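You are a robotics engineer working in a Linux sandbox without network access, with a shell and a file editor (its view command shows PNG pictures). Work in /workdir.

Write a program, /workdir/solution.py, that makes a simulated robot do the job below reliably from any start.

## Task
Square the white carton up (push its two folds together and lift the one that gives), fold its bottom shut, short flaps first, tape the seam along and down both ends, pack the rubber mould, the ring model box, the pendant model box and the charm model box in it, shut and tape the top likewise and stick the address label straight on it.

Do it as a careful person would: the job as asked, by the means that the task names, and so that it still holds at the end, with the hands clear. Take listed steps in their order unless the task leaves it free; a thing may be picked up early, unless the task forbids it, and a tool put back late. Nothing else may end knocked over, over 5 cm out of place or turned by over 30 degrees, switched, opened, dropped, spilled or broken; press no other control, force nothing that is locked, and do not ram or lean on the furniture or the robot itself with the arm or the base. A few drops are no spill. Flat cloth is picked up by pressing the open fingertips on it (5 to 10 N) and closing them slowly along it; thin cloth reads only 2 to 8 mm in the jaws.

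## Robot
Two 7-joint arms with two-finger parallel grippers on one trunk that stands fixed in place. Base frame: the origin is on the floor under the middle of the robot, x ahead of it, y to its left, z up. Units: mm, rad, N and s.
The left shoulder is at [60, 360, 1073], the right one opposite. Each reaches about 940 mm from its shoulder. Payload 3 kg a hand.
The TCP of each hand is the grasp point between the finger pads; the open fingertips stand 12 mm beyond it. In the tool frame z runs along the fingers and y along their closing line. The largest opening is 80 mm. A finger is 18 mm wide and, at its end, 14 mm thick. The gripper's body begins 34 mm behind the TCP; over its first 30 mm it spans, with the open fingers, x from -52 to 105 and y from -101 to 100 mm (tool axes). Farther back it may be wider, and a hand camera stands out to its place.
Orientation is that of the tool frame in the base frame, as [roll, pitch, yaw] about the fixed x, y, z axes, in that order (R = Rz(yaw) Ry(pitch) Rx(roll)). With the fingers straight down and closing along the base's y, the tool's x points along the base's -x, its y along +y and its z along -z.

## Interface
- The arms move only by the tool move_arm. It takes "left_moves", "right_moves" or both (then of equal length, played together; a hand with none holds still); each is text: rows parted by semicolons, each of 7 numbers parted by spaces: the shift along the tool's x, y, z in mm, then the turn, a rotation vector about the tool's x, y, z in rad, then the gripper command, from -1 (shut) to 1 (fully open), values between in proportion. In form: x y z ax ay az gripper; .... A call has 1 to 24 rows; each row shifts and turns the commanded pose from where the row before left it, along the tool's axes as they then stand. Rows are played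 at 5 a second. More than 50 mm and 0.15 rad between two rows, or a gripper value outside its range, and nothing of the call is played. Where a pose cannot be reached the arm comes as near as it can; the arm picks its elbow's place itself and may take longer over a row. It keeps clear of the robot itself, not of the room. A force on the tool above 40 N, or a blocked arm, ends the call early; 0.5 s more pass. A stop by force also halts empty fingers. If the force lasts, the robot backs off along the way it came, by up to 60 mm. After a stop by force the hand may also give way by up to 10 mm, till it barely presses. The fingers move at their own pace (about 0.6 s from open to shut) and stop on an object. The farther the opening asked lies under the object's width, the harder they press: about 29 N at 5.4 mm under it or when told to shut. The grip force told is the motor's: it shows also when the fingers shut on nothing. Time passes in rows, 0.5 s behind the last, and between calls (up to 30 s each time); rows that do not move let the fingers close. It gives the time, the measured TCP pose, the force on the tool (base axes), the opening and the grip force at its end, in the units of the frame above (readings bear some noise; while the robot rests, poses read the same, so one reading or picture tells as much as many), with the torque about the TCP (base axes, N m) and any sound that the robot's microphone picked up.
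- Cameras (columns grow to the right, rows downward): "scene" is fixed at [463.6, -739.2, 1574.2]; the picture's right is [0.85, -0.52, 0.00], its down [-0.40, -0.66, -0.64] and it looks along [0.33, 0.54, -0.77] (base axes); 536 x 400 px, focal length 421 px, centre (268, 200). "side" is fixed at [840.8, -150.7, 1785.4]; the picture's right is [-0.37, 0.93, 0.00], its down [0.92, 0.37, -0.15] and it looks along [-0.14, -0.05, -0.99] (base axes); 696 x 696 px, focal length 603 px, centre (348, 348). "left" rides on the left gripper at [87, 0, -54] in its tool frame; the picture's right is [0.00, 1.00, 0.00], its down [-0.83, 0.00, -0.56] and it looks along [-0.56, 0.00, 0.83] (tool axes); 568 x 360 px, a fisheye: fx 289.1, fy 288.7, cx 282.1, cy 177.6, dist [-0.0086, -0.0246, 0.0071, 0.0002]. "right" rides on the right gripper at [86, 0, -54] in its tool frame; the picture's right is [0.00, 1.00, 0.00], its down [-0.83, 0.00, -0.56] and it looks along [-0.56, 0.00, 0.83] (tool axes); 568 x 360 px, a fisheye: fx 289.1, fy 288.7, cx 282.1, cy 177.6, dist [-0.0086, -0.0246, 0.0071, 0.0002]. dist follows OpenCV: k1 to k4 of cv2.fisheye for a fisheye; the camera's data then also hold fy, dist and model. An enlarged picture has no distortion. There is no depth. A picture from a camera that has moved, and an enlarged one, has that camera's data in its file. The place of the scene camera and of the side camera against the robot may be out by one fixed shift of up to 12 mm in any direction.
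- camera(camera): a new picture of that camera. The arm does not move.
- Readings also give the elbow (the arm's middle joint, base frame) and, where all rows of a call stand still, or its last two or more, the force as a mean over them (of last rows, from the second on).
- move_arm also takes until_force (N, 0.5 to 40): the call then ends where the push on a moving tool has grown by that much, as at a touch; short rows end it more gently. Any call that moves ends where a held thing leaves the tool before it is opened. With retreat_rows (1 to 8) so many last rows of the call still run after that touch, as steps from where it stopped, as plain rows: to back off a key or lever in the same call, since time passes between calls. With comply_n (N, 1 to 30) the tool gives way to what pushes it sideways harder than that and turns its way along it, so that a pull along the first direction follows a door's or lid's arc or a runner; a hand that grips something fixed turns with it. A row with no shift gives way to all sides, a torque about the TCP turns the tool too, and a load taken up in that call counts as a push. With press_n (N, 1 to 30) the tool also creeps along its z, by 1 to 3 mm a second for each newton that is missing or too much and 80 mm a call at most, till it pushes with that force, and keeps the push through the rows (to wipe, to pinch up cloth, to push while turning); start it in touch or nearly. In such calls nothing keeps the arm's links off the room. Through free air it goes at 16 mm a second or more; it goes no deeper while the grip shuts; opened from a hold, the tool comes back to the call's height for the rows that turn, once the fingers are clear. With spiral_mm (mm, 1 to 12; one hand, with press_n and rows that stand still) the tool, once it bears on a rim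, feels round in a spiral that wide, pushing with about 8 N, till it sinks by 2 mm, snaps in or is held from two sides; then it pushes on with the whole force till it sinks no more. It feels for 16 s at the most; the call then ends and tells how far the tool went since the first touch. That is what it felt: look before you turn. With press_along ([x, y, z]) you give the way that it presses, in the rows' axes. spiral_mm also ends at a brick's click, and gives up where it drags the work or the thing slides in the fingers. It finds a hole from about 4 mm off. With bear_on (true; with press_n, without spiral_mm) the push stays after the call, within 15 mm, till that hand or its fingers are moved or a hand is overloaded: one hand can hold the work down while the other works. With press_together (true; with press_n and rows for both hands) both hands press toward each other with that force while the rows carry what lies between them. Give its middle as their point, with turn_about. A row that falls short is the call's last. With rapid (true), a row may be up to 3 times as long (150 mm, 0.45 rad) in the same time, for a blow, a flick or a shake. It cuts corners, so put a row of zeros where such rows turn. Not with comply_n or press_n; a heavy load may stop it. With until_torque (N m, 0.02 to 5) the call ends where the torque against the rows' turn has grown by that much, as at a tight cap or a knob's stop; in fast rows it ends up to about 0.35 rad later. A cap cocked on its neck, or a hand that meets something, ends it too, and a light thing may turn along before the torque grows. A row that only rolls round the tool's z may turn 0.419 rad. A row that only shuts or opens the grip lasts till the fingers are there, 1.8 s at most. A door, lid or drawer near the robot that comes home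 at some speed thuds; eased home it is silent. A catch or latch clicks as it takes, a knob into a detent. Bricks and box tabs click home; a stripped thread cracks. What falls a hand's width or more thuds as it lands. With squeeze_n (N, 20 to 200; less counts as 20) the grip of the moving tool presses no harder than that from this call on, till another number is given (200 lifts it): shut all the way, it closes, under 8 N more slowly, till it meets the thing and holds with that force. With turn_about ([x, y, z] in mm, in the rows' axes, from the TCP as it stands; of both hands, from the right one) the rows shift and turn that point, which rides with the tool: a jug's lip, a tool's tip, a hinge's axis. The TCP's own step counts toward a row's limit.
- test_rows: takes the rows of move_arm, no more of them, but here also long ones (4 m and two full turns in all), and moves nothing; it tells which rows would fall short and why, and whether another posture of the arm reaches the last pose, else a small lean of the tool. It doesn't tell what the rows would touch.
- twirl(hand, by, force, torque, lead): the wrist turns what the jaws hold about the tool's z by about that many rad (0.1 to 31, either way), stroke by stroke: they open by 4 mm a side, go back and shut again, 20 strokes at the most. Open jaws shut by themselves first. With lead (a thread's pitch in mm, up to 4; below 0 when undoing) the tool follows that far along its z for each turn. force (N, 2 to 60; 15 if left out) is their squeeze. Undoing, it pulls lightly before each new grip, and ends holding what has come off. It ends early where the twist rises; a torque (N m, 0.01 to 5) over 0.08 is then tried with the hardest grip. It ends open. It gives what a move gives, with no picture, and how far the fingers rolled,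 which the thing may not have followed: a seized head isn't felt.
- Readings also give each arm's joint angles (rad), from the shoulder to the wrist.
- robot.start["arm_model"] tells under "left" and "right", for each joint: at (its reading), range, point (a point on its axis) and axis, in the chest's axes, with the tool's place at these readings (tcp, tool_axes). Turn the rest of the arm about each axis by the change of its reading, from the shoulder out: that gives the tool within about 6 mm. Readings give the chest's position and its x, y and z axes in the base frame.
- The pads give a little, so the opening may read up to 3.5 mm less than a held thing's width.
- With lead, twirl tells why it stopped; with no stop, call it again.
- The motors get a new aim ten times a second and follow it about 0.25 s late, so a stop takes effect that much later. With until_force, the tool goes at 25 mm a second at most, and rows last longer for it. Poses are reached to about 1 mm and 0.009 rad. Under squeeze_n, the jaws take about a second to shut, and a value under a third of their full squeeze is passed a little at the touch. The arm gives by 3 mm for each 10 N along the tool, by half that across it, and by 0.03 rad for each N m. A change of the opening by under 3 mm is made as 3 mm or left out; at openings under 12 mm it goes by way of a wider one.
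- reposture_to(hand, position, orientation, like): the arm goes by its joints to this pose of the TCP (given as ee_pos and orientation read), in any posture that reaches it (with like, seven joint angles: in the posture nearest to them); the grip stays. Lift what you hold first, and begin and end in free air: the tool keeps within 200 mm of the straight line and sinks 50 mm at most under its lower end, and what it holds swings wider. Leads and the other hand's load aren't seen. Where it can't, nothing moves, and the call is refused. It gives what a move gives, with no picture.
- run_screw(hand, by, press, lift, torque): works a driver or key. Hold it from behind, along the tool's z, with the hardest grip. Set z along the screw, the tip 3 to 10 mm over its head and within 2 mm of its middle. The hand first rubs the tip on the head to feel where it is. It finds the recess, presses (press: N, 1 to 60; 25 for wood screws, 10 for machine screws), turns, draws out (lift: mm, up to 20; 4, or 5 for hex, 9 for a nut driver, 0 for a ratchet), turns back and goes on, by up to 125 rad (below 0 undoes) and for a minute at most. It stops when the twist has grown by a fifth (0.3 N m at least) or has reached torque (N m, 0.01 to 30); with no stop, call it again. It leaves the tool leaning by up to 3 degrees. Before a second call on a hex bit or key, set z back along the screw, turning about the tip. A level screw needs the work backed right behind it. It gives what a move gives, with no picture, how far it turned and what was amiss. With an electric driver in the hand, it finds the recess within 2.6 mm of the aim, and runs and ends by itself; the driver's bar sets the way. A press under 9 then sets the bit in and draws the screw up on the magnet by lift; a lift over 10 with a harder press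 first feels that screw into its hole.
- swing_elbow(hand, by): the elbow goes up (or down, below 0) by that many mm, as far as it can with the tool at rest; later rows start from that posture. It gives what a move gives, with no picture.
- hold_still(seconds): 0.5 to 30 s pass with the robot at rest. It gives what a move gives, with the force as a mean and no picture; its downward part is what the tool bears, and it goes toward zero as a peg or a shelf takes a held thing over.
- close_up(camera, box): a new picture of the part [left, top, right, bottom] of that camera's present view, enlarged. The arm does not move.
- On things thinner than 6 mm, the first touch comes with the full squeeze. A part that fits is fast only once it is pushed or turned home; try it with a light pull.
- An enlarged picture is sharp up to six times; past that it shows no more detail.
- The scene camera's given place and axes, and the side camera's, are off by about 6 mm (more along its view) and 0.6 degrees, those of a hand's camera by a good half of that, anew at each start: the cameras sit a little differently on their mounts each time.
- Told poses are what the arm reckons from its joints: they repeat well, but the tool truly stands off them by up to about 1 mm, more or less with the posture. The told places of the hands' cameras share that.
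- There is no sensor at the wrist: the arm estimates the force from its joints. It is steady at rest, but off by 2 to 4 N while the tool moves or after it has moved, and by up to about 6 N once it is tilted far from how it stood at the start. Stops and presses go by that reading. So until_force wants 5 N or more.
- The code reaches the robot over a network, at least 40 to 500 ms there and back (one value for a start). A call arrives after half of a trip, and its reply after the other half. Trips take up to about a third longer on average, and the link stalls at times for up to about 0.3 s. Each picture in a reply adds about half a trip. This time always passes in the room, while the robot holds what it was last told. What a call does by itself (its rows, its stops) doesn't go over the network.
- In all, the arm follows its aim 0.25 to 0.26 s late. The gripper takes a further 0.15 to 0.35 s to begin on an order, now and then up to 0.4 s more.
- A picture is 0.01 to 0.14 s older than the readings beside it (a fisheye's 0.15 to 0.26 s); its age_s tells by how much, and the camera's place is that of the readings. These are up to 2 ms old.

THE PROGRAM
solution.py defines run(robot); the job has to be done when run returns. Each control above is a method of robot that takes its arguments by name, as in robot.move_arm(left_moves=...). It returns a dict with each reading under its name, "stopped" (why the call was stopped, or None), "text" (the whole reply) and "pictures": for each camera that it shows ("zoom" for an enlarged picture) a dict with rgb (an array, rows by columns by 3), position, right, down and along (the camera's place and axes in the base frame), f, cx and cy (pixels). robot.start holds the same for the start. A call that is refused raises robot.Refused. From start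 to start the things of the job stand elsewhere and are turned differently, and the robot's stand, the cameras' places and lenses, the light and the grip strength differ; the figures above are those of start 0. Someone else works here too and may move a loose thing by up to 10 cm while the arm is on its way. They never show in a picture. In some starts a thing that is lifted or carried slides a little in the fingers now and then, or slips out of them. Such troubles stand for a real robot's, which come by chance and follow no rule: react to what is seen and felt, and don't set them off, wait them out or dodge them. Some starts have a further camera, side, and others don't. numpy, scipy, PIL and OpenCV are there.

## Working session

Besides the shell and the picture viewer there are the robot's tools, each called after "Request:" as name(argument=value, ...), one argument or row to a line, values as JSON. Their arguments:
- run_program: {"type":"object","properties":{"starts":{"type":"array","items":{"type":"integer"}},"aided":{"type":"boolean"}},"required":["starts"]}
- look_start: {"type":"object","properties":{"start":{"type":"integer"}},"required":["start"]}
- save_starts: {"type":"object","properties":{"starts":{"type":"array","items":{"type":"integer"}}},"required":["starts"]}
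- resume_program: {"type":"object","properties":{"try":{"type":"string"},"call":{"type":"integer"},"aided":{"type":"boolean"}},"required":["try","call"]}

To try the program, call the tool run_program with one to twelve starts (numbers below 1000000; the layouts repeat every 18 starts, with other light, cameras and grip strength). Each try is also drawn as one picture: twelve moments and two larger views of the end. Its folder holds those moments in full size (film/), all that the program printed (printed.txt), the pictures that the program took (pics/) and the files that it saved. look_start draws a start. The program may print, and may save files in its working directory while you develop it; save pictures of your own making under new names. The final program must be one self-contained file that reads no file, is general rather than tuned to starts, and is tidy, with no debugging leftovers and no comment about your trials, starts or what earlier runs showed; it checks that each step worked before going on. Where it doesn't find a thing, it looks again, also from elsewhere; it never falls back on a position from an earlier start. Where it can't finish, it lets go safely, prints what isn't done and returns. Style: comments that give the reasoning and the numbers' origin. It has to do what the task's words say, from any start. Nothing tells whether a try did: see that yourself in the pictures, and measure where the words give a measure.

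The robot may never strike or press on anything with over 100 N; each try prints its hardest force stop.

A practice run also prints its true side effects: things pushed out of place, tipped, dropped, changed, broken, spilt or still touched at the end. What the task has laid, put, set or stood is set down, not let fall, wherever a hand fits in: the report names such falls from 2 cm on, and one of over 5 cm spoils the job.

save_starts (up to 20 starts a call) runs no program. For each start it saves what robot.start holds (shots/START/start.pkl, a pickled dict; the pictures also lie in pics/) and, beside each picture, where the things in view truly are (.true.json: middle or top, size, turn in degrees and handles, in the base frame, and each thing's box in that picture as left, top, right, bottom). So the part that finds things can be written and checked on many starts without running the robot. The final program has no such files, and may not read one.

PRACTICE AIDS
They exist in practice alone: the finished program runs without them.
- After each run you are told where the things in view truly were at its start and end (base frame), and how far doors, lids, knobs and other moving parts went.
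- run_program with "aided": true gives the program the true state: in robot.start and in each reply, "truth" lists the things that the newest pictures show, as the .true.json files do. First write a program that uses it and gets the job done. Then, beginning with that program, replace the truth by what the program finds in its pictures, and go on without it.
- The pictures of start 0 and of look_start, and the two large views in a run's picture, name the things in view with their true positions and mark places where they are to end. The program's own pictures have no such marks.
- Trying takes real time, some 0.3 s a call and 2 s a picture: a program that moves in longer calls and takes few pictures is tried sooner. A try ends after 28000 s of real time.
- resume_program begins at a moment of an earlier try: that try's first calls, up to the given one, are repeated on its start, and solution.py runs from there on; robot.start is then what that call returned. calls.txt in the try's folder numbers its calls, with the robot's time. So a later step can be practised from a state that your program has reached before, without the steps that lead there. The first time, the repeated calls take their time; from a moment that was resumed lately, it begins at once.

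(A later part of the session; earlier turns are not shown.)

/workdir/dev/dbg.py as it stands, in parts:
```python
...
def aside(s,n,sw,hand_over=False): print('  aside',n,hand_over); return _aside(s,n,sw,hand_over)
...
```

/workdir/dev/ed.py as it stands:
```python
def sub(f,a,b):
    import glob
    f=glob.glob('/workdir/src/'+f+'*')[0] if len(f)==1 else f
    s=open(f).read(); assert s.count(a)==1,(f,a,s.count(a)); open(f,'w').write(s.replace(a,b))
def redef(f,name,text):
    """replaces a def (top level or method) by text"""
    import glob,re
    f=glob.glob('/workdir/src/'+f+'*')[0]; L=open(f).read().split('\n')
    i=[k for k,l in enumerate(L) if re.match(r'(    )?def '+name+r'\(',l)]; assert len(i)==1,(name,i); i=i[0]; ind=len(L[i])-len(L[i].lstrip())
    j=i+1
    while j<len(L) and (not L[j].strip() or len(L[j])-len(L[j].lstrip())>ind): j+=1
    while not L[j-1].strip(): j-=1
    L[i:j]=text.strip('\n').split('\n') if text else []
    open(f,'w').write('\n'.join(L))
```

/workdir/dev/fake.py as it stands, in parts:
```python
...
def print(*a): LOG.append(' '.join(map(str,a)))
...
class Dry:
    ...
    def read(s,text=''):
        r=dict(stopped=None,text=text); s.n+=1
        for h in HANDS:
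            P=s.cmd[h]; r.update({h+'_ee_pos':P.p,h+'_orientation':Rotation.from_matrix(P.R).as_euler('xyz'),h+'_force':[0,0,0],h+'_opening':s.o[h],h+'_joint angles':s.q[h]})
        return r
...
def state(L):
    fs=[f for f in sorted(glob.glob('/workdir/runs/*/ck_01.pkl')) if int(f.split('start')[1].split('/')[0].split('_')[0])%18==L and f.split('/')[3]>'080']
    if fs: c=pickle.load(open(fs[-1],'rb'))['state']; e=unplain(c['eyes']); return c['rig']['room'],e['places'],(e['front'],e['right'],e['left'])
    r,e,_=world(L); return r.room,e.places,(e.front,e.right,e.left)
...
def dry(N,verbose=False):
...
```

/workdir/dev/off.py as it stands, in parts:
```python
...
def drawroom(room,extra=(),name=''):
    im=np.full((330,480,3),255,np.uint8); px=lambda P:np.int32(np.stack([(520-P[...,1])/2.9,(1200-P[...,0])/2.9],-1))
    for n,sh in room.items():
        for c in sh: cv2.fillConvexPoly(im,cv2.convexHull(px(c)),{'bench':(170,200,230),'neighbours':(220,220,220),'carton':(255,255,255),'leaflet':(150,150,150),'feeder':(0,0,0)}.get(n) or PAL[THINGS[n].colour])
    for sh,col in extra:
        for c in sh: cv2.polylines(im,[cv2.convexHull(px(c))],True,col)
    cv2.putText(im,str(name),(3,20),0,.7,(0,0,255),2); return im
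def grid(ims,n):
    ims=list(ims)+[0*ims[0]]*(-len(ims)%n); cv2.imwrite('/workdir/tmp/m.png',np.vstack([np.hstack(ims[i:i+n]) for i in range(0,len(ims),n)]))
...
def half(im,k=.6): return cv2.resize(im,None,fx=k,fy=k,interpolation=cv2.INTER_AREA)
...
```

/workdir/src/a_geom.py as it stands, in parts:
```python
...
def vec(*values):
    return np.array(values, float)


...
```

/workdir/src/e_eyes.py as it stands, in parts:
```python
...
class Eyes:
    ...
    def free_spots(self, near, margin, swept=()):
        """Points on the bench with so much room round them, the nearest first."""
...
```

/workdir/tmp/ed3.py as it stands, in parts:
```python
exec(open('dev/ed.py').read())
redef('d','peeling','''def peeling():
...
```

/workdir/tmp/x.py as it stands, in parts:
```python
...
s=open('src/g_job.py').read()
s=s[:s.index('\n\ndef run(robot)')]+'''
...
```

Request:
run_program(
  starts=[27,31,34,26,28,29,20,36],
)

```text
start 27: the program ran to its end; ended at 1865 s after 929 calls; force stops 5, the hardest at 62 N; side effects: none; picture: runs/096_start27/film.png
truly, at the start (base frame, mm): white carton middle [493.0, -248.0, 742.0], turned -88.0 degrees; rubber mould middle [432.0, -77.0, 750.0], turned 109.0 degrees; white carton inside top [451.0, -249.0, 818.0], turned -88.0 degrees; ring model box middle [503.0, 37.0, 758.0], turned -71.0 degrees; pendant model box middle [442.0, 172.0, 755.0], turned -127.0 degrees; charm model box middle [628.0, 43.0, 755.0], turned -95.0 degrees; address label middle [681.0, -118.0, 815.0], turned -117.0 degrees; label feeder middle [704.0, -130.0, 777.0], turned -117.0 degrees; white carton back top flap middle [584.0, -395.0, 751.0], turned to 0.0 degrees (shut 90.0, open 0.0); white carton back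 wall middle [497.0, -398.0, 751.0], turned to 178.0 degrees (shut 90.0, open 0.0); white carton right wall middle [498.0, -428.0, 744.0], turned to 2.0 degrees (shut 90.0, open 0.0); white carton back bottom flap middle [411.0, -401.0, 751.0], turned to 0.0 degrees (shut 90.0, open 0.0); white carton right bottom flap middle [416.0, -431.0, 744.0], turned to -0.0 degrees (shut 90.0, open 0.0); white carton front top flap middle [579.0, -245.0, 742.0], turned to 0.0 degrees (shut 90.0, open 0.0); white carton left top flap middle [574.0, -215.0, 748.0], turned to 0.0 degrees (shut 90.0, open 0.0); white carton left wall middle [492.0, -218.0, 748.0], turned to 2.0 degrees (shut 90.0, open 0.0)
truly, at the end (base frame, mm): white carton middle [503.0, -44.0, 790.0], turned 178.0 degrees; rubber mould middle [510.0, 75.0, 754.0], turned -2.0 degrees; white carton inside top [506.0, 33.0, 748.0], turned 178.0 degrees; ring model box middle [503.0, -10.0, 762.0], turned 179.0 degrees; pendant model box middle [507.0, 80.0, 779.0], turned 178.0 degrees; charm model box middle [505.0, -8.0, 795.0], turned 88.0 degrees; address label middle [681.0, -118.0, 815.0], turned -117.0 degrees
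truly, parts that move: white carton back top flap turns from 90 (shut) to 0 (open) degrees: 0 at the start, -1.3 to 90.3 on the way, 90.2 at the end; white carton back wall turns from 90 (shut) to 0 (open) degrees: 178 at the start, 82.2 to 178 on the way, 91.1 at the end; white carton right wall turns from 90 (shut) to 0 (open) degrees: 2 at the start, 2 to 97.8 on the way, 88.9 at the end; white carton back bottom flap turns from 90 (shut) to 0 (open) degrees: 0 at the start, -1.5 to 90.3 on the way, 90 at the end; white carton right bottom flap turns from 90 (shut) to 0 (open) degrees: -0 at the start, -0 to 108 on the way, 89.7 at the end; white carton front top flap turns from 90 (shut) to 0 (open) degrees: 0 at the start, -1.5 to 90.3 on the way, 90.2 at the end; white carton left top flap turns from 90 (shut) to 0 (open) degrees: 0 at the start, -0.8 to 107.8 on the way, 89.9 at the end; white carton left wall turns from 90 (shut) to 0 (open) degrees: 2 at the start, 2 to 97.8 on the way, 88.9 at the end
Trouble: stopped in row 3 (left hand): the force on the tool passed its limit at 59 N (the readings are from after the stop); the commanded pose is now the measured one
Trouble: stopped in row 3 (left hand): the force on the tool passed its limit at 61 N (the readings are from after the stop); the commanded pose is now the measured one
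Trouble: stopped in row 3 (left hand): the force on the tool passed its limit at 50 N (the readings are from after the stop); the commanded pose is now the measured one
Trouble: stopped in row 3 (left hand): the force on the tool passed its limit at 58 N (the readings are from after the stop); the commanded pose is now the measured one
Trouble: stopped in row 3 (left hand): the force on the tool passed its limit at 62 N (the readings are from after the stop); the commanded pose is now the measured one
Not done: stick the label on

start 31: the program ran to its end; ended at 1753 s after 919 calls; force stops 0; side effects: none; picture: runs/096_start31/film.png
truly, at the start (base frame, mm): white carton middle [541.0, -111.0, 742.0], turned -96.0 degrees; rubber mould middle [510.0, 80.0, 750.0], turned 19.0 degrees; white carton inside top [500.0, -107.0, 818.0], turned -96.0 degrees; ring model box middle [417.0, 76.0, 758.0], turned 2.0 degrees; pendant model box middle [506.0, 281.0, 755.0], turned 59.0 degrees; charm model box middle [623.0, 258.0, 755.0], turned -105.0 degrees; address label middle [719.0, 113.0, 815.0], turned -61.0 degrees; label feeder middle [741.0, 125.0, 777.0], turned -61.0 degrees; white carton back top flap middle [612.0, -269.0, 751.0], turned to 0.0 degrees (shut 90.0, open 0.0); white carton right top flap middle [605.0, -299.0, 744.0], turned to -0.0 degrees (shut 90.0, open 0.0); white carton back wall middle [526.0, -261.0, 751.0], turned to 178.0 degrees (shut 90.0, open 0.0); white carton right wall middle [523.0, -291.0, 744.0], turned to 2.0 degrees (shut 90.0, open 0.0); carton leaflet middle [897.0, -183.0, 873.0], turned -91.0 degrees; white carton front top flap middle [627.0, -120.0, 742.0], turned to 0.0 degrees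 (shut 90.0, open 0.0); white carton left top flap middle [626.0, -90.0, 748.0], turned to 0.0 degrees (shut 90.0, open 0.0); white carton back bottom flap middle [440.0, -252.0, 751.0], turned to 0.0 degrees (shut 90.0, open 0.0)
truly, at the end (base frame, mm): white carton middle [576.0, -196.0, 790.0], turned 179.0 degrees; rubber mould middle [576.0, -77.0, 754.0], turned -180.0 degrees; white carton inside top [577.0, -119.0, 748.0], turned 179.0 degrees; ring model box middle [576.0, -162.0, 762.0], turned -91.0 degrees; pendant model box middle [575.0, -84.0, 779.0], turned 89.0 degrees; charm model box middle [578.0, -160.0, 795.0], turned 89.0 degrees; address label middle [576.0, -84.0, 840.0], turned -90.0 degrees
truly, parts that move: white carton back top flap turns from 90 (shut) to 0 (open) degrees: 0 at the start, -1.5 to 90.3 on the way, 90.2 at the end; white carton right top flap turns from 90 (shut) to 0 (open) degrees: -0 at the start, -0.4 to 107.5 on the way, 89.9 at the end; white carton back wall turns from 90 (shut) to 0 (open) degrees: 178 at the start, 80.1 to 178 on the way, 91.1 at the end; white carton right wall turns from 90 (shut) to 0 (open) degrees: 2 at the start, 2 to 99.9 on the way, 88.9 at the end; white carton front top flap turns from 90 (shut) to 0 (open) degrees: 0 at the start, -1.5 to 90.3 on the way, 90.2 at the end; white carton left top flap turns from 90 (shut) to 0 (open) degrees: 0 at the start, -1.5 to 107.2 on the way, 89.9 at the end; white carton back bottom flap turns from 90 (shut) to 0 (open) degrees: 0 at the start, -1.5 to 90.3 on the way, 90 at the end; white carton left wall turns from 90 (shut) to 0 (open) degrees: 2 at the start, 2 to 99.9 on the way, 88.9 at the end
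Done.

start 34: the program ran to its end; ended at 1679 s after 920 calls; force stops 0; side effects: none; picture: runs/096_start34/film.png
truly, at the start (base frame, mm): white carton middle [653.0, -147.0, 742.0], turned -98.0 degrees; rubber mould middle [626.0, 67.0, 750.0], turned -31.0 degrees; white carton inside top [611.0, -141.0, 818.0], turned -98.0 degrees; ring model box middle [531.0, 50.0, 758.0], turned -2.0 degrees; pendant model box middle [579.0, 242.0, 755.0], turned 57.0 degrees; charm model box middle [487.0, 177.0, 755.0], turned 126.0 degrees; address label middle [744.0, 157.0, 815.0], turned -95.0 degrees; white carton back wall middle [632.0, -296.0, 751.0], turned to 178.0 degrees (shut 90.0, open 0.0); white carton back bottom flap middle [546.0, -284.0, 751.0], turned to 0.0 degrees (shut 90.0, open 0.0); white carton right wall middle [628.0, -326.0, 744.0], turned to 2.0 degrees (shut 90.0, open 0.0); white carton right bottom flap middle [546.0, -314.0, 744.0], turned to -0.0 degrees (shut 90.0, open 0.0); white carton back top flap middle [717.0, -308.0, 751.0], turned to 0.0 degrees (shut 90.0, open 0.0); white carton front bottom flap middle [568.0, -135.0, 742.0], turned to 0.0 degrees (shut 90.0, open 0.0); white carton left wall middle [657.0, -118.0, 748.0], turned to 2.0 degrees (shut 90.0, open 0.0); white carton right top flap middle [709.0, -337.0, 744.0], turned to -0.0 degrees (shut 90.0, open 0.0); white carton left bottom flap middle [576.0, -106.0, 748.0], turned to 0.0 degrees (shut 90.0, open 0.0)
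truly, at the end (base frame, mm): white carton middle [596.0, -272.0, 790.0], turned 156.0 degrees; rubber mould middle [647.0, -165.0, 754.0], turned 155.0 degrees; white carton inside top [627.0, -202.0, 748.0], turned 156.0 degrees; ring model box middle [607.0, -239.0, 762.0], turned -114.0 degrees; pendant model box middle [642.0, -169.0, 779.0], turned -114.0 degrees; charm model box middle [613.0, -237.0, 795.0], turned -114.0 degrees; address label middle [640.0, -168.0, 840.0], turned -114.0 degrees
truly, parts that move: white carton back wall turns from 90 (shut) to 0 (open) degrees: 178 at the start, 79.9 to 178 on the way, 91 at the end; white carton back bottom flap turns from 90 (shut) to 0 (open) degrees: 0 at the start, -16.2 to 90.3 on the way, 89.9 at the end; white carton right wall turns from 90 (shut) to 0 (open) degrees: 2 at the start, 2 to 100.1 on the way, 89 at the end; white carton right bottom flap turns from 90 (shut) to 0 (open) degrees: -0 at the start, -0 to 107.5 on the way, 89.7 at the end; white carton back top flap turns from 90 (shut) to 0 (open) degrees: 0 at the start, -1.5 to 90.3 on the way, 90.2 at the end; white carton front bottom flap turns from 90 (shut) to 0 (open) degrees: 0 at the start, -16.3 to 90.3 on the way, 89.9 at the end; white carton left wall turns from 90 (shut) to 0 (open) degrees: 2 at the start, 2 to 100.1 on the way, 89 at the end; white carton right top flap turns from 90 (shut) to 0 (open) degrees: -0 at the start, -0 to 107 on the way, 89.9 at the end
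Done.

start 26: the program ran to its end; ended at 1908 s after 1106 calls; force stops 0; side effects: none; picture: runs/096_start26/film.png
truly, at the start (base frame, mm): white carton middle [574.0, -265.0, 742.0], turned -105.0 degrees; rubber mould middle [511.0, -21.0, 750.0], turned -22.0 degrees; white carton inside top [533.0, -254.0, 818.0], turned -105.0 degrees; ring model box middle [541.0, 145.0, 758.0], turned -176.0 degrees; pendant model box middle [446.0, 103.0, 755.0], turned -177.0 degrees; charm model box middle [692.0, 110.0, 755.0], turned 31.0 degrees; address label middle [702.0, -19.0, 815.0], turned -111.0 degrees; white carton back bottom flap middle [451.0, -387.0, 751.0], turned to 0.0 degrees (shut 90.0, open 0.0); white carton front bottom flap middle [490.0, -242.0, 742.0], turned to 0.0 degrees (shut 90.0, open 0.0); white carton left bottom flap middle [502.0, -214.0, 748.0], turned to 0.0 degrees (shut 90.0, open 0.0); white carton right bottom flap middle [447.0, -417.0, 744.0], turned to -0.0 degrees (shut 90.0, open 0.0); white carton back wall middle [535.0, -410.0, 751.0], turned to 178.0 degrees (shut 90.0, open 0.0); white carton left wall middle [582.0, -236.0, 748.0], turned to 2.0 degrees (shut 90.0, open 0.0); white carton right wall middle [527.0, -439.0, 744.0], turned to 2.0 degrees (shut 90.0, open 0.0); label feeder middle [726.0, -29.0, 777.0], turned -111.0 degrees; white carton back top flap middle [618.0, -432.0, 751.0], turned to 0.0 degrees (shut 90.0, open 0.0)
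truly, at the end (base frame, mm): white carton middle [605.0, -317.0, 790.0], turned 168.0 degrees; rubber mould middle [633.0, -201.0, 754.0], turned 168.0 degrees; white carton inside top [622.0, -242.0, 748.0], turned 168.0 degrees; ring model box middle [609.0, -283.0, 762.0], turned -103.0 degrees; pendant model box middle [628.0, -205.0, 779.0], turned 78.0 degrees; charm model box middle [611.0, -281.0, 795.0], turned 78.0 degrees; address label middle [630.0, -208.0, 840.0], turned -102.0 degrees
truly, parts that move: white carton back bottom flap turns from 90 (shut) to 0 (open) degrees: 0 at the start, -15.6 to 90.3 on the way, 90 at the end; white carton front bottom flap turns from 90 (shut) to 0 (open) degrees: 0 at the start, -15.8 to 90.3 on the way, 90 at the end; white carton left bottom flap turns from 90 (shut) to 0 (open) degrees: 0 at the start, 0 to 109 on the way, 89.7 at the end; white carton right bottom flap turns from 90 (shut) to 0 (open) degrees: -0 at the start, -0 to 107.5 on the way, 89.7 at the end; white carton back wall turns from 90 (shut) to 0 (open) degrees: 178 at the start, 82.2 to 178 on the way, 90.9 at the end; white carton left wall turns from 90 (shut) to 0 (open) degrees: 2 at the start, 2 to 97.8 on the way, 89.1 at the end; white carton right wall turns from 90 (shut) to 0 (open) degrees: 2 at the start, 2 to 97.8 on the way, 89.1 at the end; white carton back top flap turns from 90 (shut) to 0 (open) degrees: 0 at the start, -2.6 to 90.3 on the way, 90.2 at the end
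Trouble: the tape does not catch on the carton
Done.

start 28: the program ran to its end; ended at 1601 s after 918 calls; force stops 1, the hardest at 40 N; side effects: none; picture: runs/096_start28/film.png
truly, at the start (base frame, mm): rubber mould middle [643.0, 147.0, 750.0], turned 69.0 degrees; white carton inside top [610.0, -204.0, 818.0], turned -97.0 degrees; ring model box middle [468.0, -209.0, 758.0], turned 70.0 degrees; pendant model box middle [528.0, 21.0, 755.0], turned -179.0 degrees; charm model box middle [401.0, -49.0, 755.0], turned 125.0 degrees; address label middle [665.0, -14.0, 815.0], turned -71.0 degrees; white carton back bottom flap middle [548.0, -347.0, 751.0], turned to 0.0 degrees (shut 90.0, open 0.0); white carton back wall middle [634.0, -357.0, 751.0], turned to 178.0 degrees (shut 90.0, open 0.0); white carton front bottom flap middle [566.0, -198.0, 742.0], turned to 0.0 degrees (shut 90.0, open 0.0); white carton left bottom flap middle [573.0, -169.0, 748.0], turned to 0.0 degrees (shut 90.0, open 0.0); white carton back top flap middle [720.0, -367.0, 751.0], turned to 0.0 degrees (shut 90.0, open 0.0); red tape gun middle [607.0, -624.0, 769.0], turned 20.0 degrees; white carton left wall middle [655.0, -178.0, 748.0], turned to 2.0 degrees (shut 90.0, open 0.0); label feeder middle [690.0, -6.0, 777.0], turned -71.0 degrees; white carton front top flap middle [737.0, -218.0, 742.0], turned to 0.0 degrees (shut 90.0, open 0.0); white carton left top flap middle [737.0, -188.0, 748.0], turned to 0.0 degrees (shut 90.0, open 0.0)
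truly, at the end (base frame, mm): white carton middle [603.0, -277.0, 790.0], turned -179.0 degrees; rubber mould middle [601.0, -159.0, 754.0], turned -178.0 degrees; white carton inside top [602.0, -200.0, 748.0], turned -179.0 degrees; ring model box middle [601.0, -245.0, 762.0], turned -88.0 degrees; pendant model box middle [602.0, -165.0, 779.0], turned -88.0 degrees; charm model box middle [603.0, -241.0, 794.0], turned -88.0 degrees; address label middle [609.0, -169.0, 840.0], turned -88.0 degrees
truly, parts that move: white carton back bottom flap turns from 90 (shut) to 0 (open) degrees: 0 at the start, -1.5 to 90.3 on the way, 90 at the end; white carton back wall turns from 90 (shut) to 0 (open) degrees: 178 at the start, 80.5 to 178 on the way, 91.1 at the end; white carton front bottom flap turns from 90 (shut) to 0 (open) degrees: 0 at the start, -1.6 to 90.3 on the way, 90 at the end; white carton left bottom flap turns from 90 (shut) to 0 (open) degrees: 0 at the start, 0 to 110.3 on the way, 89.7 at the end; white carton back top flap turns from 90 (shut) to 0 (open) degrees: 0 at the start, -1.2 to 90.3 on the way, 90.3 at the end; white carton left wall turns from 90 (shut) to 0 (open) degrees: 2 at the start, 2 to 99.5 on the way, 88.9 at the end; white carton front top flap turns from 90 (shut) to 0 (open) degrees: 0 at the start, -1.5 to 90.3 on the way, 90.2 at the end; white carton left top flap turns from 90 (shut) to 0 (open) degrees: 0 at the start, -1.5 to 109.2 on the way, 89.9 at the end
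Trouble: stopped in row 3 (left hand): the force on the tool passed its limit at 40 N (the readings are from after the stop); the commanded pose is now the measured one
Done.

start 29: the program ran to its end; ended at 1736 s after 977 calls; force stops 0; side effects: none; picture: runs/096_start29/film.png
truly, at the start (base frame, mm): white carton middle [552.0, -180.0, 742.0], turned -96.0 degrees; rubber mould middle [607.0, -11.0, 750.0], turned 109.0 degrees; white carton inside top [510.0, -176.0, 818.0], turned -96.0 degrees; ring model box middle [544.0, 78.0, 758.0], turned -142.0 degrees; pendant model box middle [510.0, 238.0, 755.0], turned -22.0 degrees; charm model box middle [652.0, 116.0, 755.0], turned -1.0 degrees; address label middle [777.0, 49.0, 815.0], turned -83.0 degrees; white carton back bottom flap middle [450.0, -320.0, 751.0], turned to 0.0 degrees (shut 90.0, open 0.0); white carton right bottom flap middle [451.0, -351.0, 744.0], turned to -0.0 degrees (shut 90.0, open 0.0); white carton back wall middle [536.0, -329.0, 751.0], turned to 178.0 degrees (shut 90.0, open 0.0); white carton front bottom flap middle [466.0, -171.0, 742.0], turned to 0.0 degrees (shut 90.0, open 0.0); white carton right wall middle [533.0, -359.0, 744.0], turned to 2.0 degrees (shut 90.0, open 0.0); white carton left bottom flap middle [473.0, -142.0, 748.0], turned to 0.0 degrees (shut 90.0, open 0.0); white carton left wall middle [555.0, -150.0, 748.0], turned to 2.0 degrees (shut 90.0, open 0.0); white carton back top flap middle [622.0, -338.0, 751.0], turned to 0.0 degrees (shut 90.0, open 0.0); white carton right top flap middle [615.0, -368.0, 744.0], turned to -0.0 degrees (shut 90.0, open 0.0)
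truly, at the end (base frame, mm): white carton middle [594.0, -229.0, 790.0], turned 156.0 degrees; rubber mould middle [642.0, -121.0, 754.0], turned 155.0 degrees; white carton inside top [625.0, -159.0, 748.0], turned 156.0 degrees; ring model box middle [603.0, -198.0, 762.0], turned -115.0 degrees; pendant model box middle [640.0, -127.0, 779.0], turned -115.0 degrees; charm model box middle [605.0, -196.0, 795.0], turned -114.0 degrees; address label middle [647.0, -128.0, 840.0], turned -113.0 degrees
truly, parts that move: white carton back bottom flap turns from 90 (shut) to 0 (open) degrees: 0 at the start, -1.5 to 90.3 on the way, 90 at the end; white carton right bottom flap turns from 90 (shut) to 0 (open) degrees: -0 at the start, -0 to 107.1 on the way, 89.7 at the end; white carton back wall turns from 90 (shut) to 0 (open) degrees: 178 at the start, 82.3 to 178 on the way, 91 at the end; white carton front bottom flap turns from 90 (shut) to 0 (open) degrees: 0 at the start, -1.6 to 90.3 on the way, 90 at the end; white carton right wall turns from 90 (shut) to 0 (open) degrees: 2 at the start, 2 to 97.7 on the way, 89 at the end; white carton left bottom flap turns from 90 (shut) to 0 (open) degrees: 0 at the start, 0 to 109.5 on the way, 89.7 at the end; white carton left wall turns from 90 (shut) to 0 (open) degrees: 2 at the start, 2 to 97.7 on the way, 89 at the end; white carton back top flap turns from 90 (shut) to 0 (open) degrees: 0 at the start, -1.5 to 90.3 on the way, 90.2 at the end
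Done.

start 20: the program ran to its end; ended at 1520 s after 800 calls; force stops 0; side effects: none; picture: runs/096_start20/film.png
truly, at the start (base frame, mm): white carton middle [540.0, -135.0, 742.0], turned -65.0 degrees; rubber mould middle [586.0, 121.0, 750.0], turned -176.0 degrees; white carton inside top [502.0, -153.0, 818.0], turned -65.0 degrees; ring model box middle [472.0, 45.0, 758.0], turned -29.0 degrees; pendant model box middle [540.0, 205.0, 755.0], turned 1.0 degrees; charm model box middle [476.0, 132.0, 755.0], turned 164.0 degrees; address label middle [700.0, 172.0, 815.0], turned -83.0 degrees; white carton back bottom flap middle [525.0, -307.0, 751.0], turned to 0.0 degrees (shut 90.0, open 0.0); label feeder middle [726.0, 175.0, 777.0], turned -83.0 degrees; white carton back wall middle [604.0, -271.0, 751.0], turned to 178.0 degrees (shut 90.0, open 0.0); white carton front bottom flap middle [462.0, -172.0, 742.0], turned to 0.0 degrees (shut 90.0, open 0.0); white carton left bottom flap middle [453.0, -143.0, 748.0], turned to 0.0 degrees (shut 90.0, open 0.0); white carton back top flap middle [682.0, -234.0, 751.0], turned to 0.0 degrees (shut 90.0, open 0.0); white carton left wall middle [527.0, -108.0, 748.0], turned to 2.0 degrees (shut 90.0, open 0.0); white carton front top flap middle [618.0, -98.0, 742.0], turned to 0.0 degrees (shut 90.0, open 0.0); white carton left top flap middle [602.0, -73.0, 748.0], turned to 0.0 degrees (shut 90.0, open 0.0)
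truly, at the end (base frame, mm): white carton middle [606.0, -279.0, 790.0], turned -179.0 degrees; rubber mould middle [604.0, -151.0, 756.0], turned -89.0 degrees; white carton inside top [605.0, -202.0, 748.0], turned -179.0 degrees; ring model box middle [606.0, -245.0, 762.0], turned -179.0 degrees; pendant model box middle [602.0, -166.0, 781.0], turned 90.0 degrees; charm model box middle [602.0, -238.0, 795.0], turned -88.0 degrees; address label middle [603.0, -167.0, 840.0], turned -89.0 degrees
truly, parts that move: white carton back bottom flap turns from 90 (shut) to 0 (open) degrees: 0 at the start, -1.5 to 90.3 on the way, 90 at the end; white carton back wall turns from 90 (shut) to 0 (open) degrees: 178 at the start, 81.1 to 178 on the way, 91.1 at the end; white carton front bottom flap turns from 90 (shut) to 0 (open) degrees: 0 at the start, -1.4 to 90.3 on the way, 90 at the end; white carton left bottom flap turns from 90 (shut) to 0 (open) degrees: 0 at the start, 0 to 111.6 on the way, 89.7 at the end; white carton back top flap turns from 90 (shut) to 0 (open) degrees: 0 at the start, -1.5 to 90.3 on the way, 90.2 at the end; white carton left wall turns from 90 (shut) to 0 (open) degrees: 2 at the start, 2 to 98.9 on the way, 88.9 at the end; white carton front top flap turns from 90 (shut) to 0 (open) degrees: 0 at the start, -1.5 to 90.3 on the way, 90.2 at the end; white carton left top flap turns from 90 (shut) to 0 (open) degrees: 0 at the start, -0.6 to 106.4 on the way, 89.9 at the end
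Done.

start 36: the program ran to its end; ended at 505 s after 282 calls; force stops 0; side effects: none; picture: runs/096_start36/film.png
truly, at the start (base frame, mm): white carton middle [691.0, -287.0, 742.0], turned -70.0 degrees; rubber mould middle [670.0, 6.0, 750.0], turned 47.0 degrees; white carton inside top [652.0, -302.0, 818.0], turned -70.0 degrees; ring model box middle [591.0, -114.0, 758.0], turned 56.0 degrees; pendant model box middle [572.0, 30.0, 755.0], turned -119.0 degrees; charm model box middle [727.0, 161.0, 755.0], turned -25.0 degrees; address label middle [805.0, -32.0, 815.0], turned -98.0 degrees; white carton front bottom flap middle [610.0, -317.0, 742.0], turned to 0.0 degrees (shut 90.0, open 0.0); white carton left bottom flap middle [604.0, -287.0, 748.0], turned to 0.0 degrees (shut 90.0, open 0.0); white carton back bottom flap middle [662.0, -458.0, 751.0], turned to 0.0 degrees (shut 90.0, open 0.0); white carton left wall middle [681.0, -259.0, 748.0], turned to 2.0 degrees (shut 90.0, open 0.0); white carton back wall middle [743.0, -428.0, 751.0], turned to 178.0 degrees (shut 90.0, open 0.0); label feeder middle [831.0, -36.0, 777.0], turned -98.0 degrees; white carton left top flap middle [758.0, -230.0, 748.0], turned to 0.0 degrees (shut 90.0, open 0.0); white carton front top flap middle [772.0, -257.0, 742.0], turned to 0.0 degrees (shut 90.0, open 0.0); white carton back top flap middle [824.0, -398.0, 751.0], turned to 0.0 degrees (shut 90.0, open 0.0)
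truly, at the end (base frame, mm): white carton middle [691.0, -287.0, 742.0], turned -70.0 degrees; rubber mould middle [819.0, 210.0, 750.0], turned 138.0 degrees; white carton inside top [652.0, -302.0, 818.0], turned -70.0 degrees; ring model box middle [800.0, 93.0, 758.0], turned 102.0 degrees; pendant model box middle [575.0, 29.0, 755.0], turned -120.0 degrees; charm model box middle [727.0, 161.0, 755.0], turned -25.0 degrees; address label middle [805.0, -32.0, 815.0], turned -98.0 degrees
truly, parts that move: white carton front bottom flap turns from 90 (shut) to 0 (open) degrees: 0 at the start, 0 to 0 on the way, 0 at the end; white carton left bottom flap turns from 90 (shut) to 0 (open) degrees: 0 at the start, 0 to 0 on the way, 0 at the end; white carton back bottom flap turns from 90 (shut) to 0 (open) degrees: 0 at the start, 0 to 0 on the way, 0 at the end; white carton left wall turns from 90 (shut) to 0 (open) degrees: 2 at the start, 2 to 2 on the way, 2 at the end; white carton back wall turns from 90 (shut) to 0 (open) degrees: 178 at the start, 178 to 178 on the way, 178 at the end; white carton left top flap turns from 90 (shut) to 0 (open) degrees: 0 at the start, 0 to 0 on the way, 0 at the end; white carton front top flap turns from 90 (shut) to 0 (open) degrees: 0 at the start, 0 to 0 on the way, 0 at the end; white carton back top flap turns from 90 (shut) to 0 (open) degrees: 0 at the start, 0 to 0 on the way, 0 at the end
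Trouble: the left arm cannot reach its work
Trouble: the left arm cannot reach its work
Trouble: the left arm cannot reach its work
Trouble: the left arm cannot reach its work
Trouble: the left arm cannot reach its work
Not done: square the carton up; stand the carton bottom up; fold the bottom shut; tape the bottom; turn the carton over; pack the rubber mould; pack the ring model box; pack the pendant model box; pack the charm model box; fold the top shut; tape the top; stick the label on
```

```bash
cd /workdir; ls runs/096_start36/pics | wc -l; ls runs/096_start36/pics | tail -4; ls runs/096_start36/film; python3 - <<'P'
import cv2,numpy as np,glob
ims=[]
for r,k in (('36',(-30,-29,-28,-27)),('27',(-1,-2))):
    f=sorted(glob.glob(f'/workdir/runs/096_start{r}/pics/*.png'))
    for i in k:
        im=cv2.imread(f[i])[::-1,::-1].copy(); cv2.putText(im,r+' '+f[i][-14:],(5,20),0,.6,(0,255,255),2); ims.append(cv2.resize(im,None,fx=.75,fy=.75))
cv2.imwrite('/workdir/tmp/m.png',np.vstack([np.hstack(ims[:3]),np.hstack(ims[3:])]))
P
awk '{printf "%s:%s ", $1, substr($4,1,1)}' runs/096_start36/calls.txt | cut -c200-1300; cat $(ls runs/096_start36/pics/*.json | tail -1) | cut -c1-600
```

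```text
108
303_left.json
303_left.png
317_left.json
317_left.png
00_0s.png
01_23s.png
02_42s.png
03_98s.png
04_118s.png
05_150s.png
06_179s.png
07_232s.png
08_272s.png
09_347s.png
10_415s.png
11_505s.png
m 43:r 44:r 45:m 46:r 47:r 48:m 49:c 50:m 51:m 52:m 53:m 54:r 55:r 56:m 57:m 58:m 59:m 60:m 61:m 62:c 63:r 64:r 65:r 66:r 67:m 68:c 69:m 70:m 71:m 72:m 73:r 74:r 75:m 76:m 77:m 78:m 79:m 80:m 81:c 82:r 83:r 84:m 85:c 86:m 87:m 88:m 89:m 90:m 91:r 92:m 93:m 94:m 95:m 96:m 97:m 98:c 99:r 100:r 101:m 102:r 103:m 104:c 105:r 106:r 107:m 108:c 109:r 110:m 111:r 112:r 113:m 114:c 115:r 116:m 117:c 118:r 119:m 120:c 121:r 122:m 123:c 124:r 125:m 126:c 127:r 128:r 129:r 130:m 131:c 132:m 133:m 134:m 135:m 136:m 137:r 138:m 139:m 140:m 141:m 142:m 143:m 144:c 145:r 146:r 147:m 148:r 149:m 150:c 151:r 152:m 153:c 154:r 155:m 156:r 157:r 158:m 159:c 160:r 161:m 162:c 163:r 164:m 165:c 166:r 167:m 168:c 169:r 170:m 171:c 172:r 173:r 174:r 175:m 176:c 177:m 178:m 179:m 180:m 181:m 182:r 183:m 184:m 185:m 186:m 187:m 188:m 189:c 190:r 191:r 192:m 193:r 194:m 195:c 196:r 197:m 198:c 199:r 200:m 201:r 202:r 203:m 204:c 205:r 206:m 207:c 208:r 209:m 210:c 211:r 212:m 213:c 214:r 215:m 216:c 217:r 218:r 219:r 220:m 221:c 222:m 223:m 224:m 225:m 226:m 227:r 228:m 229:m 230:m 231:m 232:m 233:m 234:c 235:
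{"position": [639.0, 141.5, 918.7], "right": [0.8673, -0.4978, -0.0006], "down": [-0.4117, -0.718, 0.5612], "along": [-0.2798, -0.4865, -0.8277], "f": 289.1, "cx": 282.1, "cy": 177.6, "fy": 288.7, "dist": [-0.0086, -0.0246, 0.0071, 0.0002], "model": "fisheye", "age_s": 0.237}
```

View /workdir/tmp/m.png

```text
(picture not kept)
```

```bash
cd /workdir; cat dev/dry.sh; cat dev/fake.py; ls dev tmp/rooms; cat dev/dry.py 2>/dev/null
```

```text
#!/bin/bash
cd /workdir; export OMP_NUM_THREADS=1; echo "$@" | xargs -n1 -P2 python3 dev/fake.py 2>&1 | sort -n | sed 's/\[ */[/g; s/  */ /g'
"""kinematics-only dry run of the whole job: python3 dev/fake.py layouts..."""
import sys,builtins,traceback
exec(open('/workdir/dev/off.py').read())
LOG=[]
def print(*a): LOG.append(' '.join(map(str,a)))
def st(*a): pass
snap=tr=gr=st
class Dry:
    class Refused(Exception): pass
    def __init__(s):
        s.start=START; s.q={h:vec(*START[h+'_joint angles']) for h in HANDS}; s.cmd={h:s.fk(h) for h in HANDS}; s.o=dict.fromkeys(HANDS,80.); s.n=0; s.worst=(1,'')
        s.start=dict(START,**s.read())
    def fk(s,h): p,R=ARMS[h].forward(s.q[h][None])[:2]; return Pose(p[0],R[0])
    def read(s,text=''):
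        r=dict(stopped=None,text=text); s.n+=1
        for h in HANDS:
            P=s.cmd[h]; r.update({h+'_ee_pos':P.p,h+'_orientation':Rotation.from_matrix(P.R).as_euler('xyz'),h+'_force':[0,0,0],h+'_opening':s.o[h],h+'_joint angles':s.q[h]})
        return r
    def move_arm(s,**k):
        text=''; rig=s.job.rig; rows={h:[vec(*map(float,r.split())) for r in k[h+'_moves'].split(';')] for h in HANDS if h+'_moves' in k}
        for i in range(len(list(rows.values())[0])):
            for h in rows:
                r=rows[h][i]; s.cmd[h]=P=s.cmd[h]@Pose(r[:3],Rotation.from_rotvec(r[3:6]).as_matrix()); o=40*(r[6]+1)
                if o>0: s.o[h]=o; s.shut=getattr(s,'shut',set())-{h}
                elif h not in getattr(s,'shut',()):
                    s.o[h]=0; s.shut|={h}
                    for n in ['gun',*GOODS]:
                        if n in rig.room and distances(P.p[None],rig.room[n])[0]<8: s.o[h]=np.ptp(s.job.eyes.places[n]@THINGS[n].shape@P.R[:,1])
                q,e=ARMS[h].follow(s.q[h][None],P.p[None],P.R[None],6); s.q[h]=q[0]
                if e[0]<s.worst[0]: s.worst=(round(e[0],2),h[0]+':'+where())
                if e[0]<=-1: text+=h+' hand out of'; s.cmd[h]=s.fk(h)
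            a,b=[ARMS[h].balls(s.q[h][None])[0] for h in HANDS]; g=(norm(a[:,None,:3]-b[:,:3])-a[:,None,3]-b[:,3]).min()
            if g<s.near[0] and 'fold_long' not in where(): s.near=(round(g),where())
            for h,B in zip(HANDS,(a,b)):
                for n in ['leaflet','feeder','gun','neighbours',*GOODS]:
                    if n in rig.room and distances(s.cmd[h].p[None],rig.room[n])[0]>30:
                        g=clearance(B,rig.room[n])
                        if g<s.hit[0] and not (n=='feeder' and 'take_label' in where()): s.hit=(round(float(g)),n.split()[0],where())
        return s.read(text)
    def reposture_to(s,hand,like,**k): s.q[hand]=vec(*like); s.cmd[hand]=s.fk(hand); return s.read()
def where(): return '/'.join([f.name for f in traceback.extract_stack() if hasattr(Job,f.name) and f.name[0]!='_'][-2:])
def state(L):
    fs=[f for f in sorted(glob.glob('/workdir/runs/*/ck_01.pkl')) if int(f.split('start')[1].split('/')[0].split('_')[0])%18==L and f.split('/')[3]>'080']
    if fs: c=pickle.load(open(fs[-1],'rb'))['state']; e=unplain(c['eyes']); return c['rig']['room'],e['places'],(e['front'],e['right'],e['left'])
    r,e,_=world(L); return r.room,e.places,(e.front,e.right,e.left)
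_check=check
def check(w,c):
    if 'between the hands' not in c and 'label' not in c: _check(w,c)
shown=lambda *a:np.ones(1); locate=lambda s,g,*a:(g,1)
def dry(N,verbose=False):
    rng=np.random.default_rng(N); LOG.clear()
    robot=Dry(); robot.near=robot.hit=(99,''); job=robot.job=Job(robot); rig,e=job.rig,job.eyes; rig.room,e.places,(e.front,e.right,e.left)=state(N%18); e.top=740
    e.shoot=lambda h:1; e.flap=lambda k,p:e.upper[k]; e.taped=e.sees_packed=lambda *a:True
    def rec(n,p):
        P=e.places[n]; k=1 if n=='carton' else .4; return e.place(n,Pose(P.p+k*vec(*rng.normal(0,1.5,2),0),turn(Z,k*rng.normal(0,.5))@P.R))
    e.recognise=rec
    def touch(h,by,force=6): rig.shift(h,by-10*unit(by),step=20); return rig.pose(h)
    def bear(h,f,along=-Z,most=20): rig.shift(h,.6*f*along); return .6*f*along
    rig.touch,rig.bear=touch,bear; rig.heard=lambda s:s=='rip'
    _site=job.planner.site
    def site(*a): w,r=_site(*a); print('site','same' if r is a[0] else '%d,%d,%d'%(*r.p[:2],r.yaw),('+%d '%w.onward)*(w.onward>0)+'e%d;'%(100*job.planner.last[0])); return w,r
    job.planner.site=site; t=time.time(); res='ok'
    try:
        for name,step in job.steps[1:]: step()
    except Trouble as x: res='FAIL %s: %s @%s'%(name,x,'/'.join(f.name for f in traceback.extract_tb(x.__traceback__)[1:]))
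    builtins.print(N,res,'%ds'%(time.time()-t),'n%d'%robot.n,'ease',*robot.worst,'arms',*robot.near,'hit',*robot.hit,'|',' '.join(l[5:] if l[0]=='s' else l.split()[1][:3]+('!' if 'True' in l else '') for l in LOG if l.startswith(('site','  aside'))),flush=True)
    return job
if __name__=='__main__':
    for N in sys.argv[1:]: job=dry(int(N))
dev:
armdata.py
base0.py
base1.py
base2.py
dbg.py
dry.sh
e0.py
e1.py
ed.py
fake.py
final.sh
kin.py
last.sh
mk.sh
mont.py
off.py
sum.sh
sv.py
tl.py
tp.sh
tv.py

tmp/rooms:
0.pkl
10.pkl
12.pkl
14.pkl
2.pkl
3.pkl
5.pkl
6.pkl
7.pkl
9.pkl
```

```bash
cd /workdir; export OMP_NUM_THREADS=1; python3 - <<'P'
exec(open('dev/ed.py').read())
sub('dev/fake.py',"+'e%d;'%(100*job.planner.last[0])","+';'")
sub('dev/fake.py',"    job.planner.site=site;","    _as=job.set_aside\n    def aside(n,sw,hand_over=False): print('  aside',n,hand_over); job.swept=sw; return _as(n,sw,hand_over)\n    job.set_aside=aside\n    job.planner.site=site;")
sub('dev/fake.py',"def dry(N,verbose=False):","def dry(N,until=99):")
sub('dev/fake.py',"job.steps[1:]","job.steps[1:until]")
P
cat > /tmp/a.py <<'P'
import sys; sys.argv=sys.argv[:1]
exec(open('dev/fake.py').read())
ims=[]
for L in range(18):
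    try: room,pl,ed=state(L)
    except Exception as x: builtins.print(L,x); continue
    builtins.print(L,np.round(ed)); ims.append(half(drawroom(room,name=L),.62))
grid(ims,5)
job=dry(36,2); e=job.eyes
for m in (80,55,45,35): builtins.print(m,np.array(e.free_spots(vec(450,300,0),m,job.swept))[:60:6,:2].tolist())
P
python3 /tmp/a.py
```

```text
0 [ 482. -928.  278.]
1 [ 432. -875.  325.]
2 [ 382. -782.  425.]
3 [ 335. -878.  325.]
4 [ 382. -780.  428.]
5 [ 435. -825.  375.]
6 [ 432. -828.  375.]
7 [ 530. -918.  280.]
8 [ 385. -928.  272.]
9 [ 335. -928.  275.]
10 [ 332. -875.  322.]
11 [ 432. -825.  372.]
12 [ 432. -828.  375.]
13 [ 385. -775.  428.]
14 [ 385. -835.  378.]
15 [ 532. -878.  325.]
16 [ 432. -780.  425.]
17 [ 432. -730.  472.]
36 FAIL square the carton up: the left arm cannot reach its work @erect/bring/aside/set_aside/put/travel 27s n42 ease 0.2 l:put/let_go arms 99  hit 22 feeder put/let_go | 582,-40,-95 ; rub rin pen
80 [[920.0, 150.0], [940.0, 130.0], [960.0, 130.0], [980.0, 130.0], [1000.0, 150.0], [980.0, 50.0], [1040.0, 190.0], [1040.0, 150.0], [1060.0, 190.0], [1060.0, 150.0]]
55 [[880.0, 150.0], [920.0, 190.0], [920.0, 130.0], [960.0, 210.0], [960.0, 150.0], [960.0, 110.0], [960.0, 70.0], [1000.0, 150.0], [1000.0, 110.0], [980.0, 30.0]]
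45 [[540.0, 230.0], [900.0, 170.0], [900.0, 130.0], [940.0, 230.0], [920.0, 110.0], [940.0, 130.0], [940.0, 90.0], [960.0, 110.0], [980.0, 130.0], [960.0, 50.0]]
35 [[520.0, 230.0], [700.0, 230.0], [880.0, 150.0], [860.0, 70.0], [900.0, 130.0], [940.0, 230.0], [920.0, 110.0], [940.0, 130.0], [920.0, 50.0], [980.0, 190.0]]
```

View /workdir/tmp/m.png

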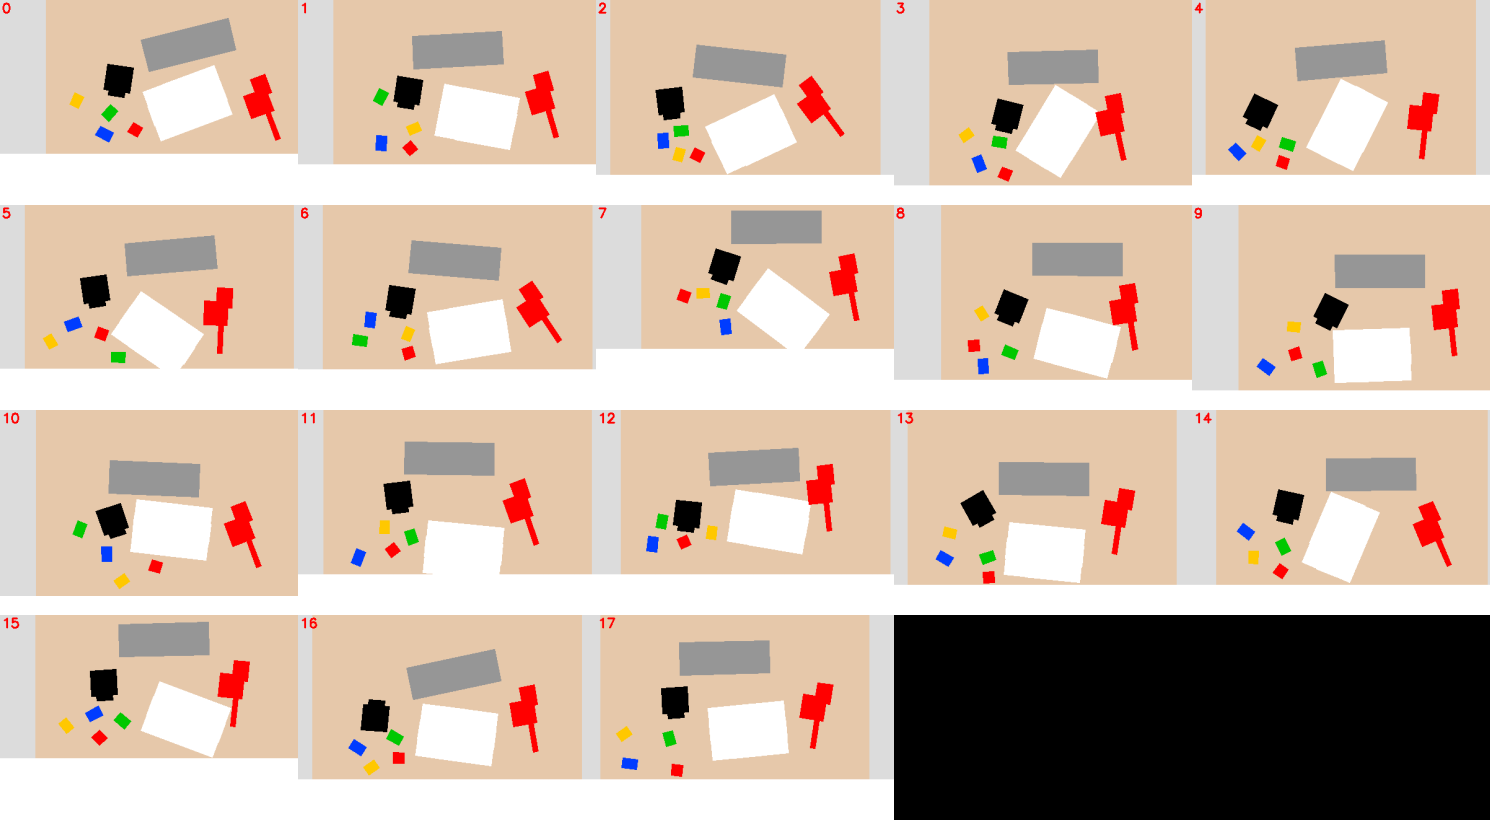

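```bash
cd /workdir; head -3 runs/096_start28/calls.txt; grep -v 'move_arm$\|reposture_to$\|camera$' runs/096_start28/calls.txt | head; python3 - <<'P'
import glob,json
o=[]
for f in sorted(glob.glob('/workdir/runs/096_start28/pics/*.json'),key=lambda f:int(f.split('/')[-1].split('_')[0])):
    p=json.load(open(f))['position']; n=f.split('/')[-1]; o.append('%s%s(%d,%d,%d)'%(n.split('_')[0],n.split('_')[1][0],p[0]/10,p[1]/10,p[2]/10))
print(' '.join(o[20:]))
P
grep -n -A3 'STOP.*left' runs/0[789]*/log.txt | grep OOPS | cut -c1-150
```

```text
1 2.2 s reposture_to
2 3.8 s move_arm
3 6.0 s reposture_to
146l(33,-13,108) 151l(33,-14,108) 168l(32,-15,108) 173l(32,-15,108) 195l(30,-19,111) 200r(33,-54,115) 208r(29,-38,124) 211r(35,-67,112) 217l(48,-1,112) 220l(46,14,112) 223l(36,22,115) 227l(35,1,112) 230l(22,-4,112) 239r(59,-29,112) 250r(35,-19,116) 263l(38,3,107) 264r(48,-34,117) 276l(37,3,107) 277r(48,-34,117) 293l(38,2,107) 294r(52,-51,111) 304l(40,2,107) 305r(53,-52,111) 313r(43,-70,89) 326l(20,-5,115) 342l(59,1,100) 373r(44,-70,89) 377l(37,-15,110) 385r(48,-20,124) 389r(35,-66,111) 396l(48,-1,112) 399l(46,14,112) 402l(26,22,112) 406l(35,2,112) 409l(22,-4,112) 417r(53,-24,107) 425r(39,-17,110) 431r(68,-17,112) 460r(30,-16,124) 464r(35,-67,111) 470l(48,-1,112) 473l(46,14,112) 476l(37,23,115) 479l(35,1,112) 482l(22,-4,112) 504l(34,0,108) 511r(40,-35,108) 517r(30,-16,116) 521r(45,-67,115) 527l(48,-1,112) 530l(46,14,112) 533l(36,23,115) 536l(35,2,112) 539l(22,-4,112) 546r(36,-25,105) 554r(37,-31,108) 560r(53,18,89) 569r(47,-28,115) 586r(44,-25,116) 592r(40,10,88) 602r(48,-23,115) 623r(44,-26,116) 632r(40,1,87) 641r(47,-29,115) 657r(44,-26,116) 664r(47,-15,87) 676r(48,-24,115) 696r(44,-27,116) 699r(40,-27,120) 703r(35,-67,112) 709l(48,-1,112) 717r(33,-32,105) 725r(44,-31,108)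 736l(45,5,99) 737r(53,-33,110) 748l(45,5,99) 749r(53,-32,110) 760l(45,5,99) 761r(53,-32,110) 776l(45,5,99) 777r(57,-49,104) 786l(45,4,99) 787r(55,-50,104) 795r(44,-70,89) 809l(25,-2,107) 824l(57,2,92) 854r(44,-70,89) 858l(35,-13,103) 866r(46,-20,116) 870r(35,-66,111) 876l(48,-1,112) 883r(51,-23,100) 892r(51,-19,103) 898r(80,-23,105) 907l(52,7,97) 912l(53,3,102) 920r(67,-40,104) 974r(46,-20,107)
runs/085_start11/log.txt-8-OOPS #54 Trouble erect/bring/set_aside/pick/shift/go/move
runs/087_start18/log.txt-171-OOPS #735 Trouble tape/pick/shift/go/move
runs/087_start19/log.txt-163-OOPS #605 Trouble <lambda>/pack/set_aside/set_aside/pick/shift/go/move
runs/087_start21/log.txt-211-OOPS #860 Trouble address/take_label/grip/shift/go/move
runs/087_start24/log.txt-12-OOPS #55 Trouble erect/bring/set_aside/put/travel/assume/hop/hop
runs/089_start19/log.txt-121-OOPS #480 Trouble <lambda>/pack/set_aside/pick/shift/go/move
runs/091_start24/log.txt-65-OOPS #304 Trouble tape/pick/shift/go/move
runs/095_start9/log.txt-30-OOPS #830 Trouble <lambda>/tape/draw_tape/go/move/move
```

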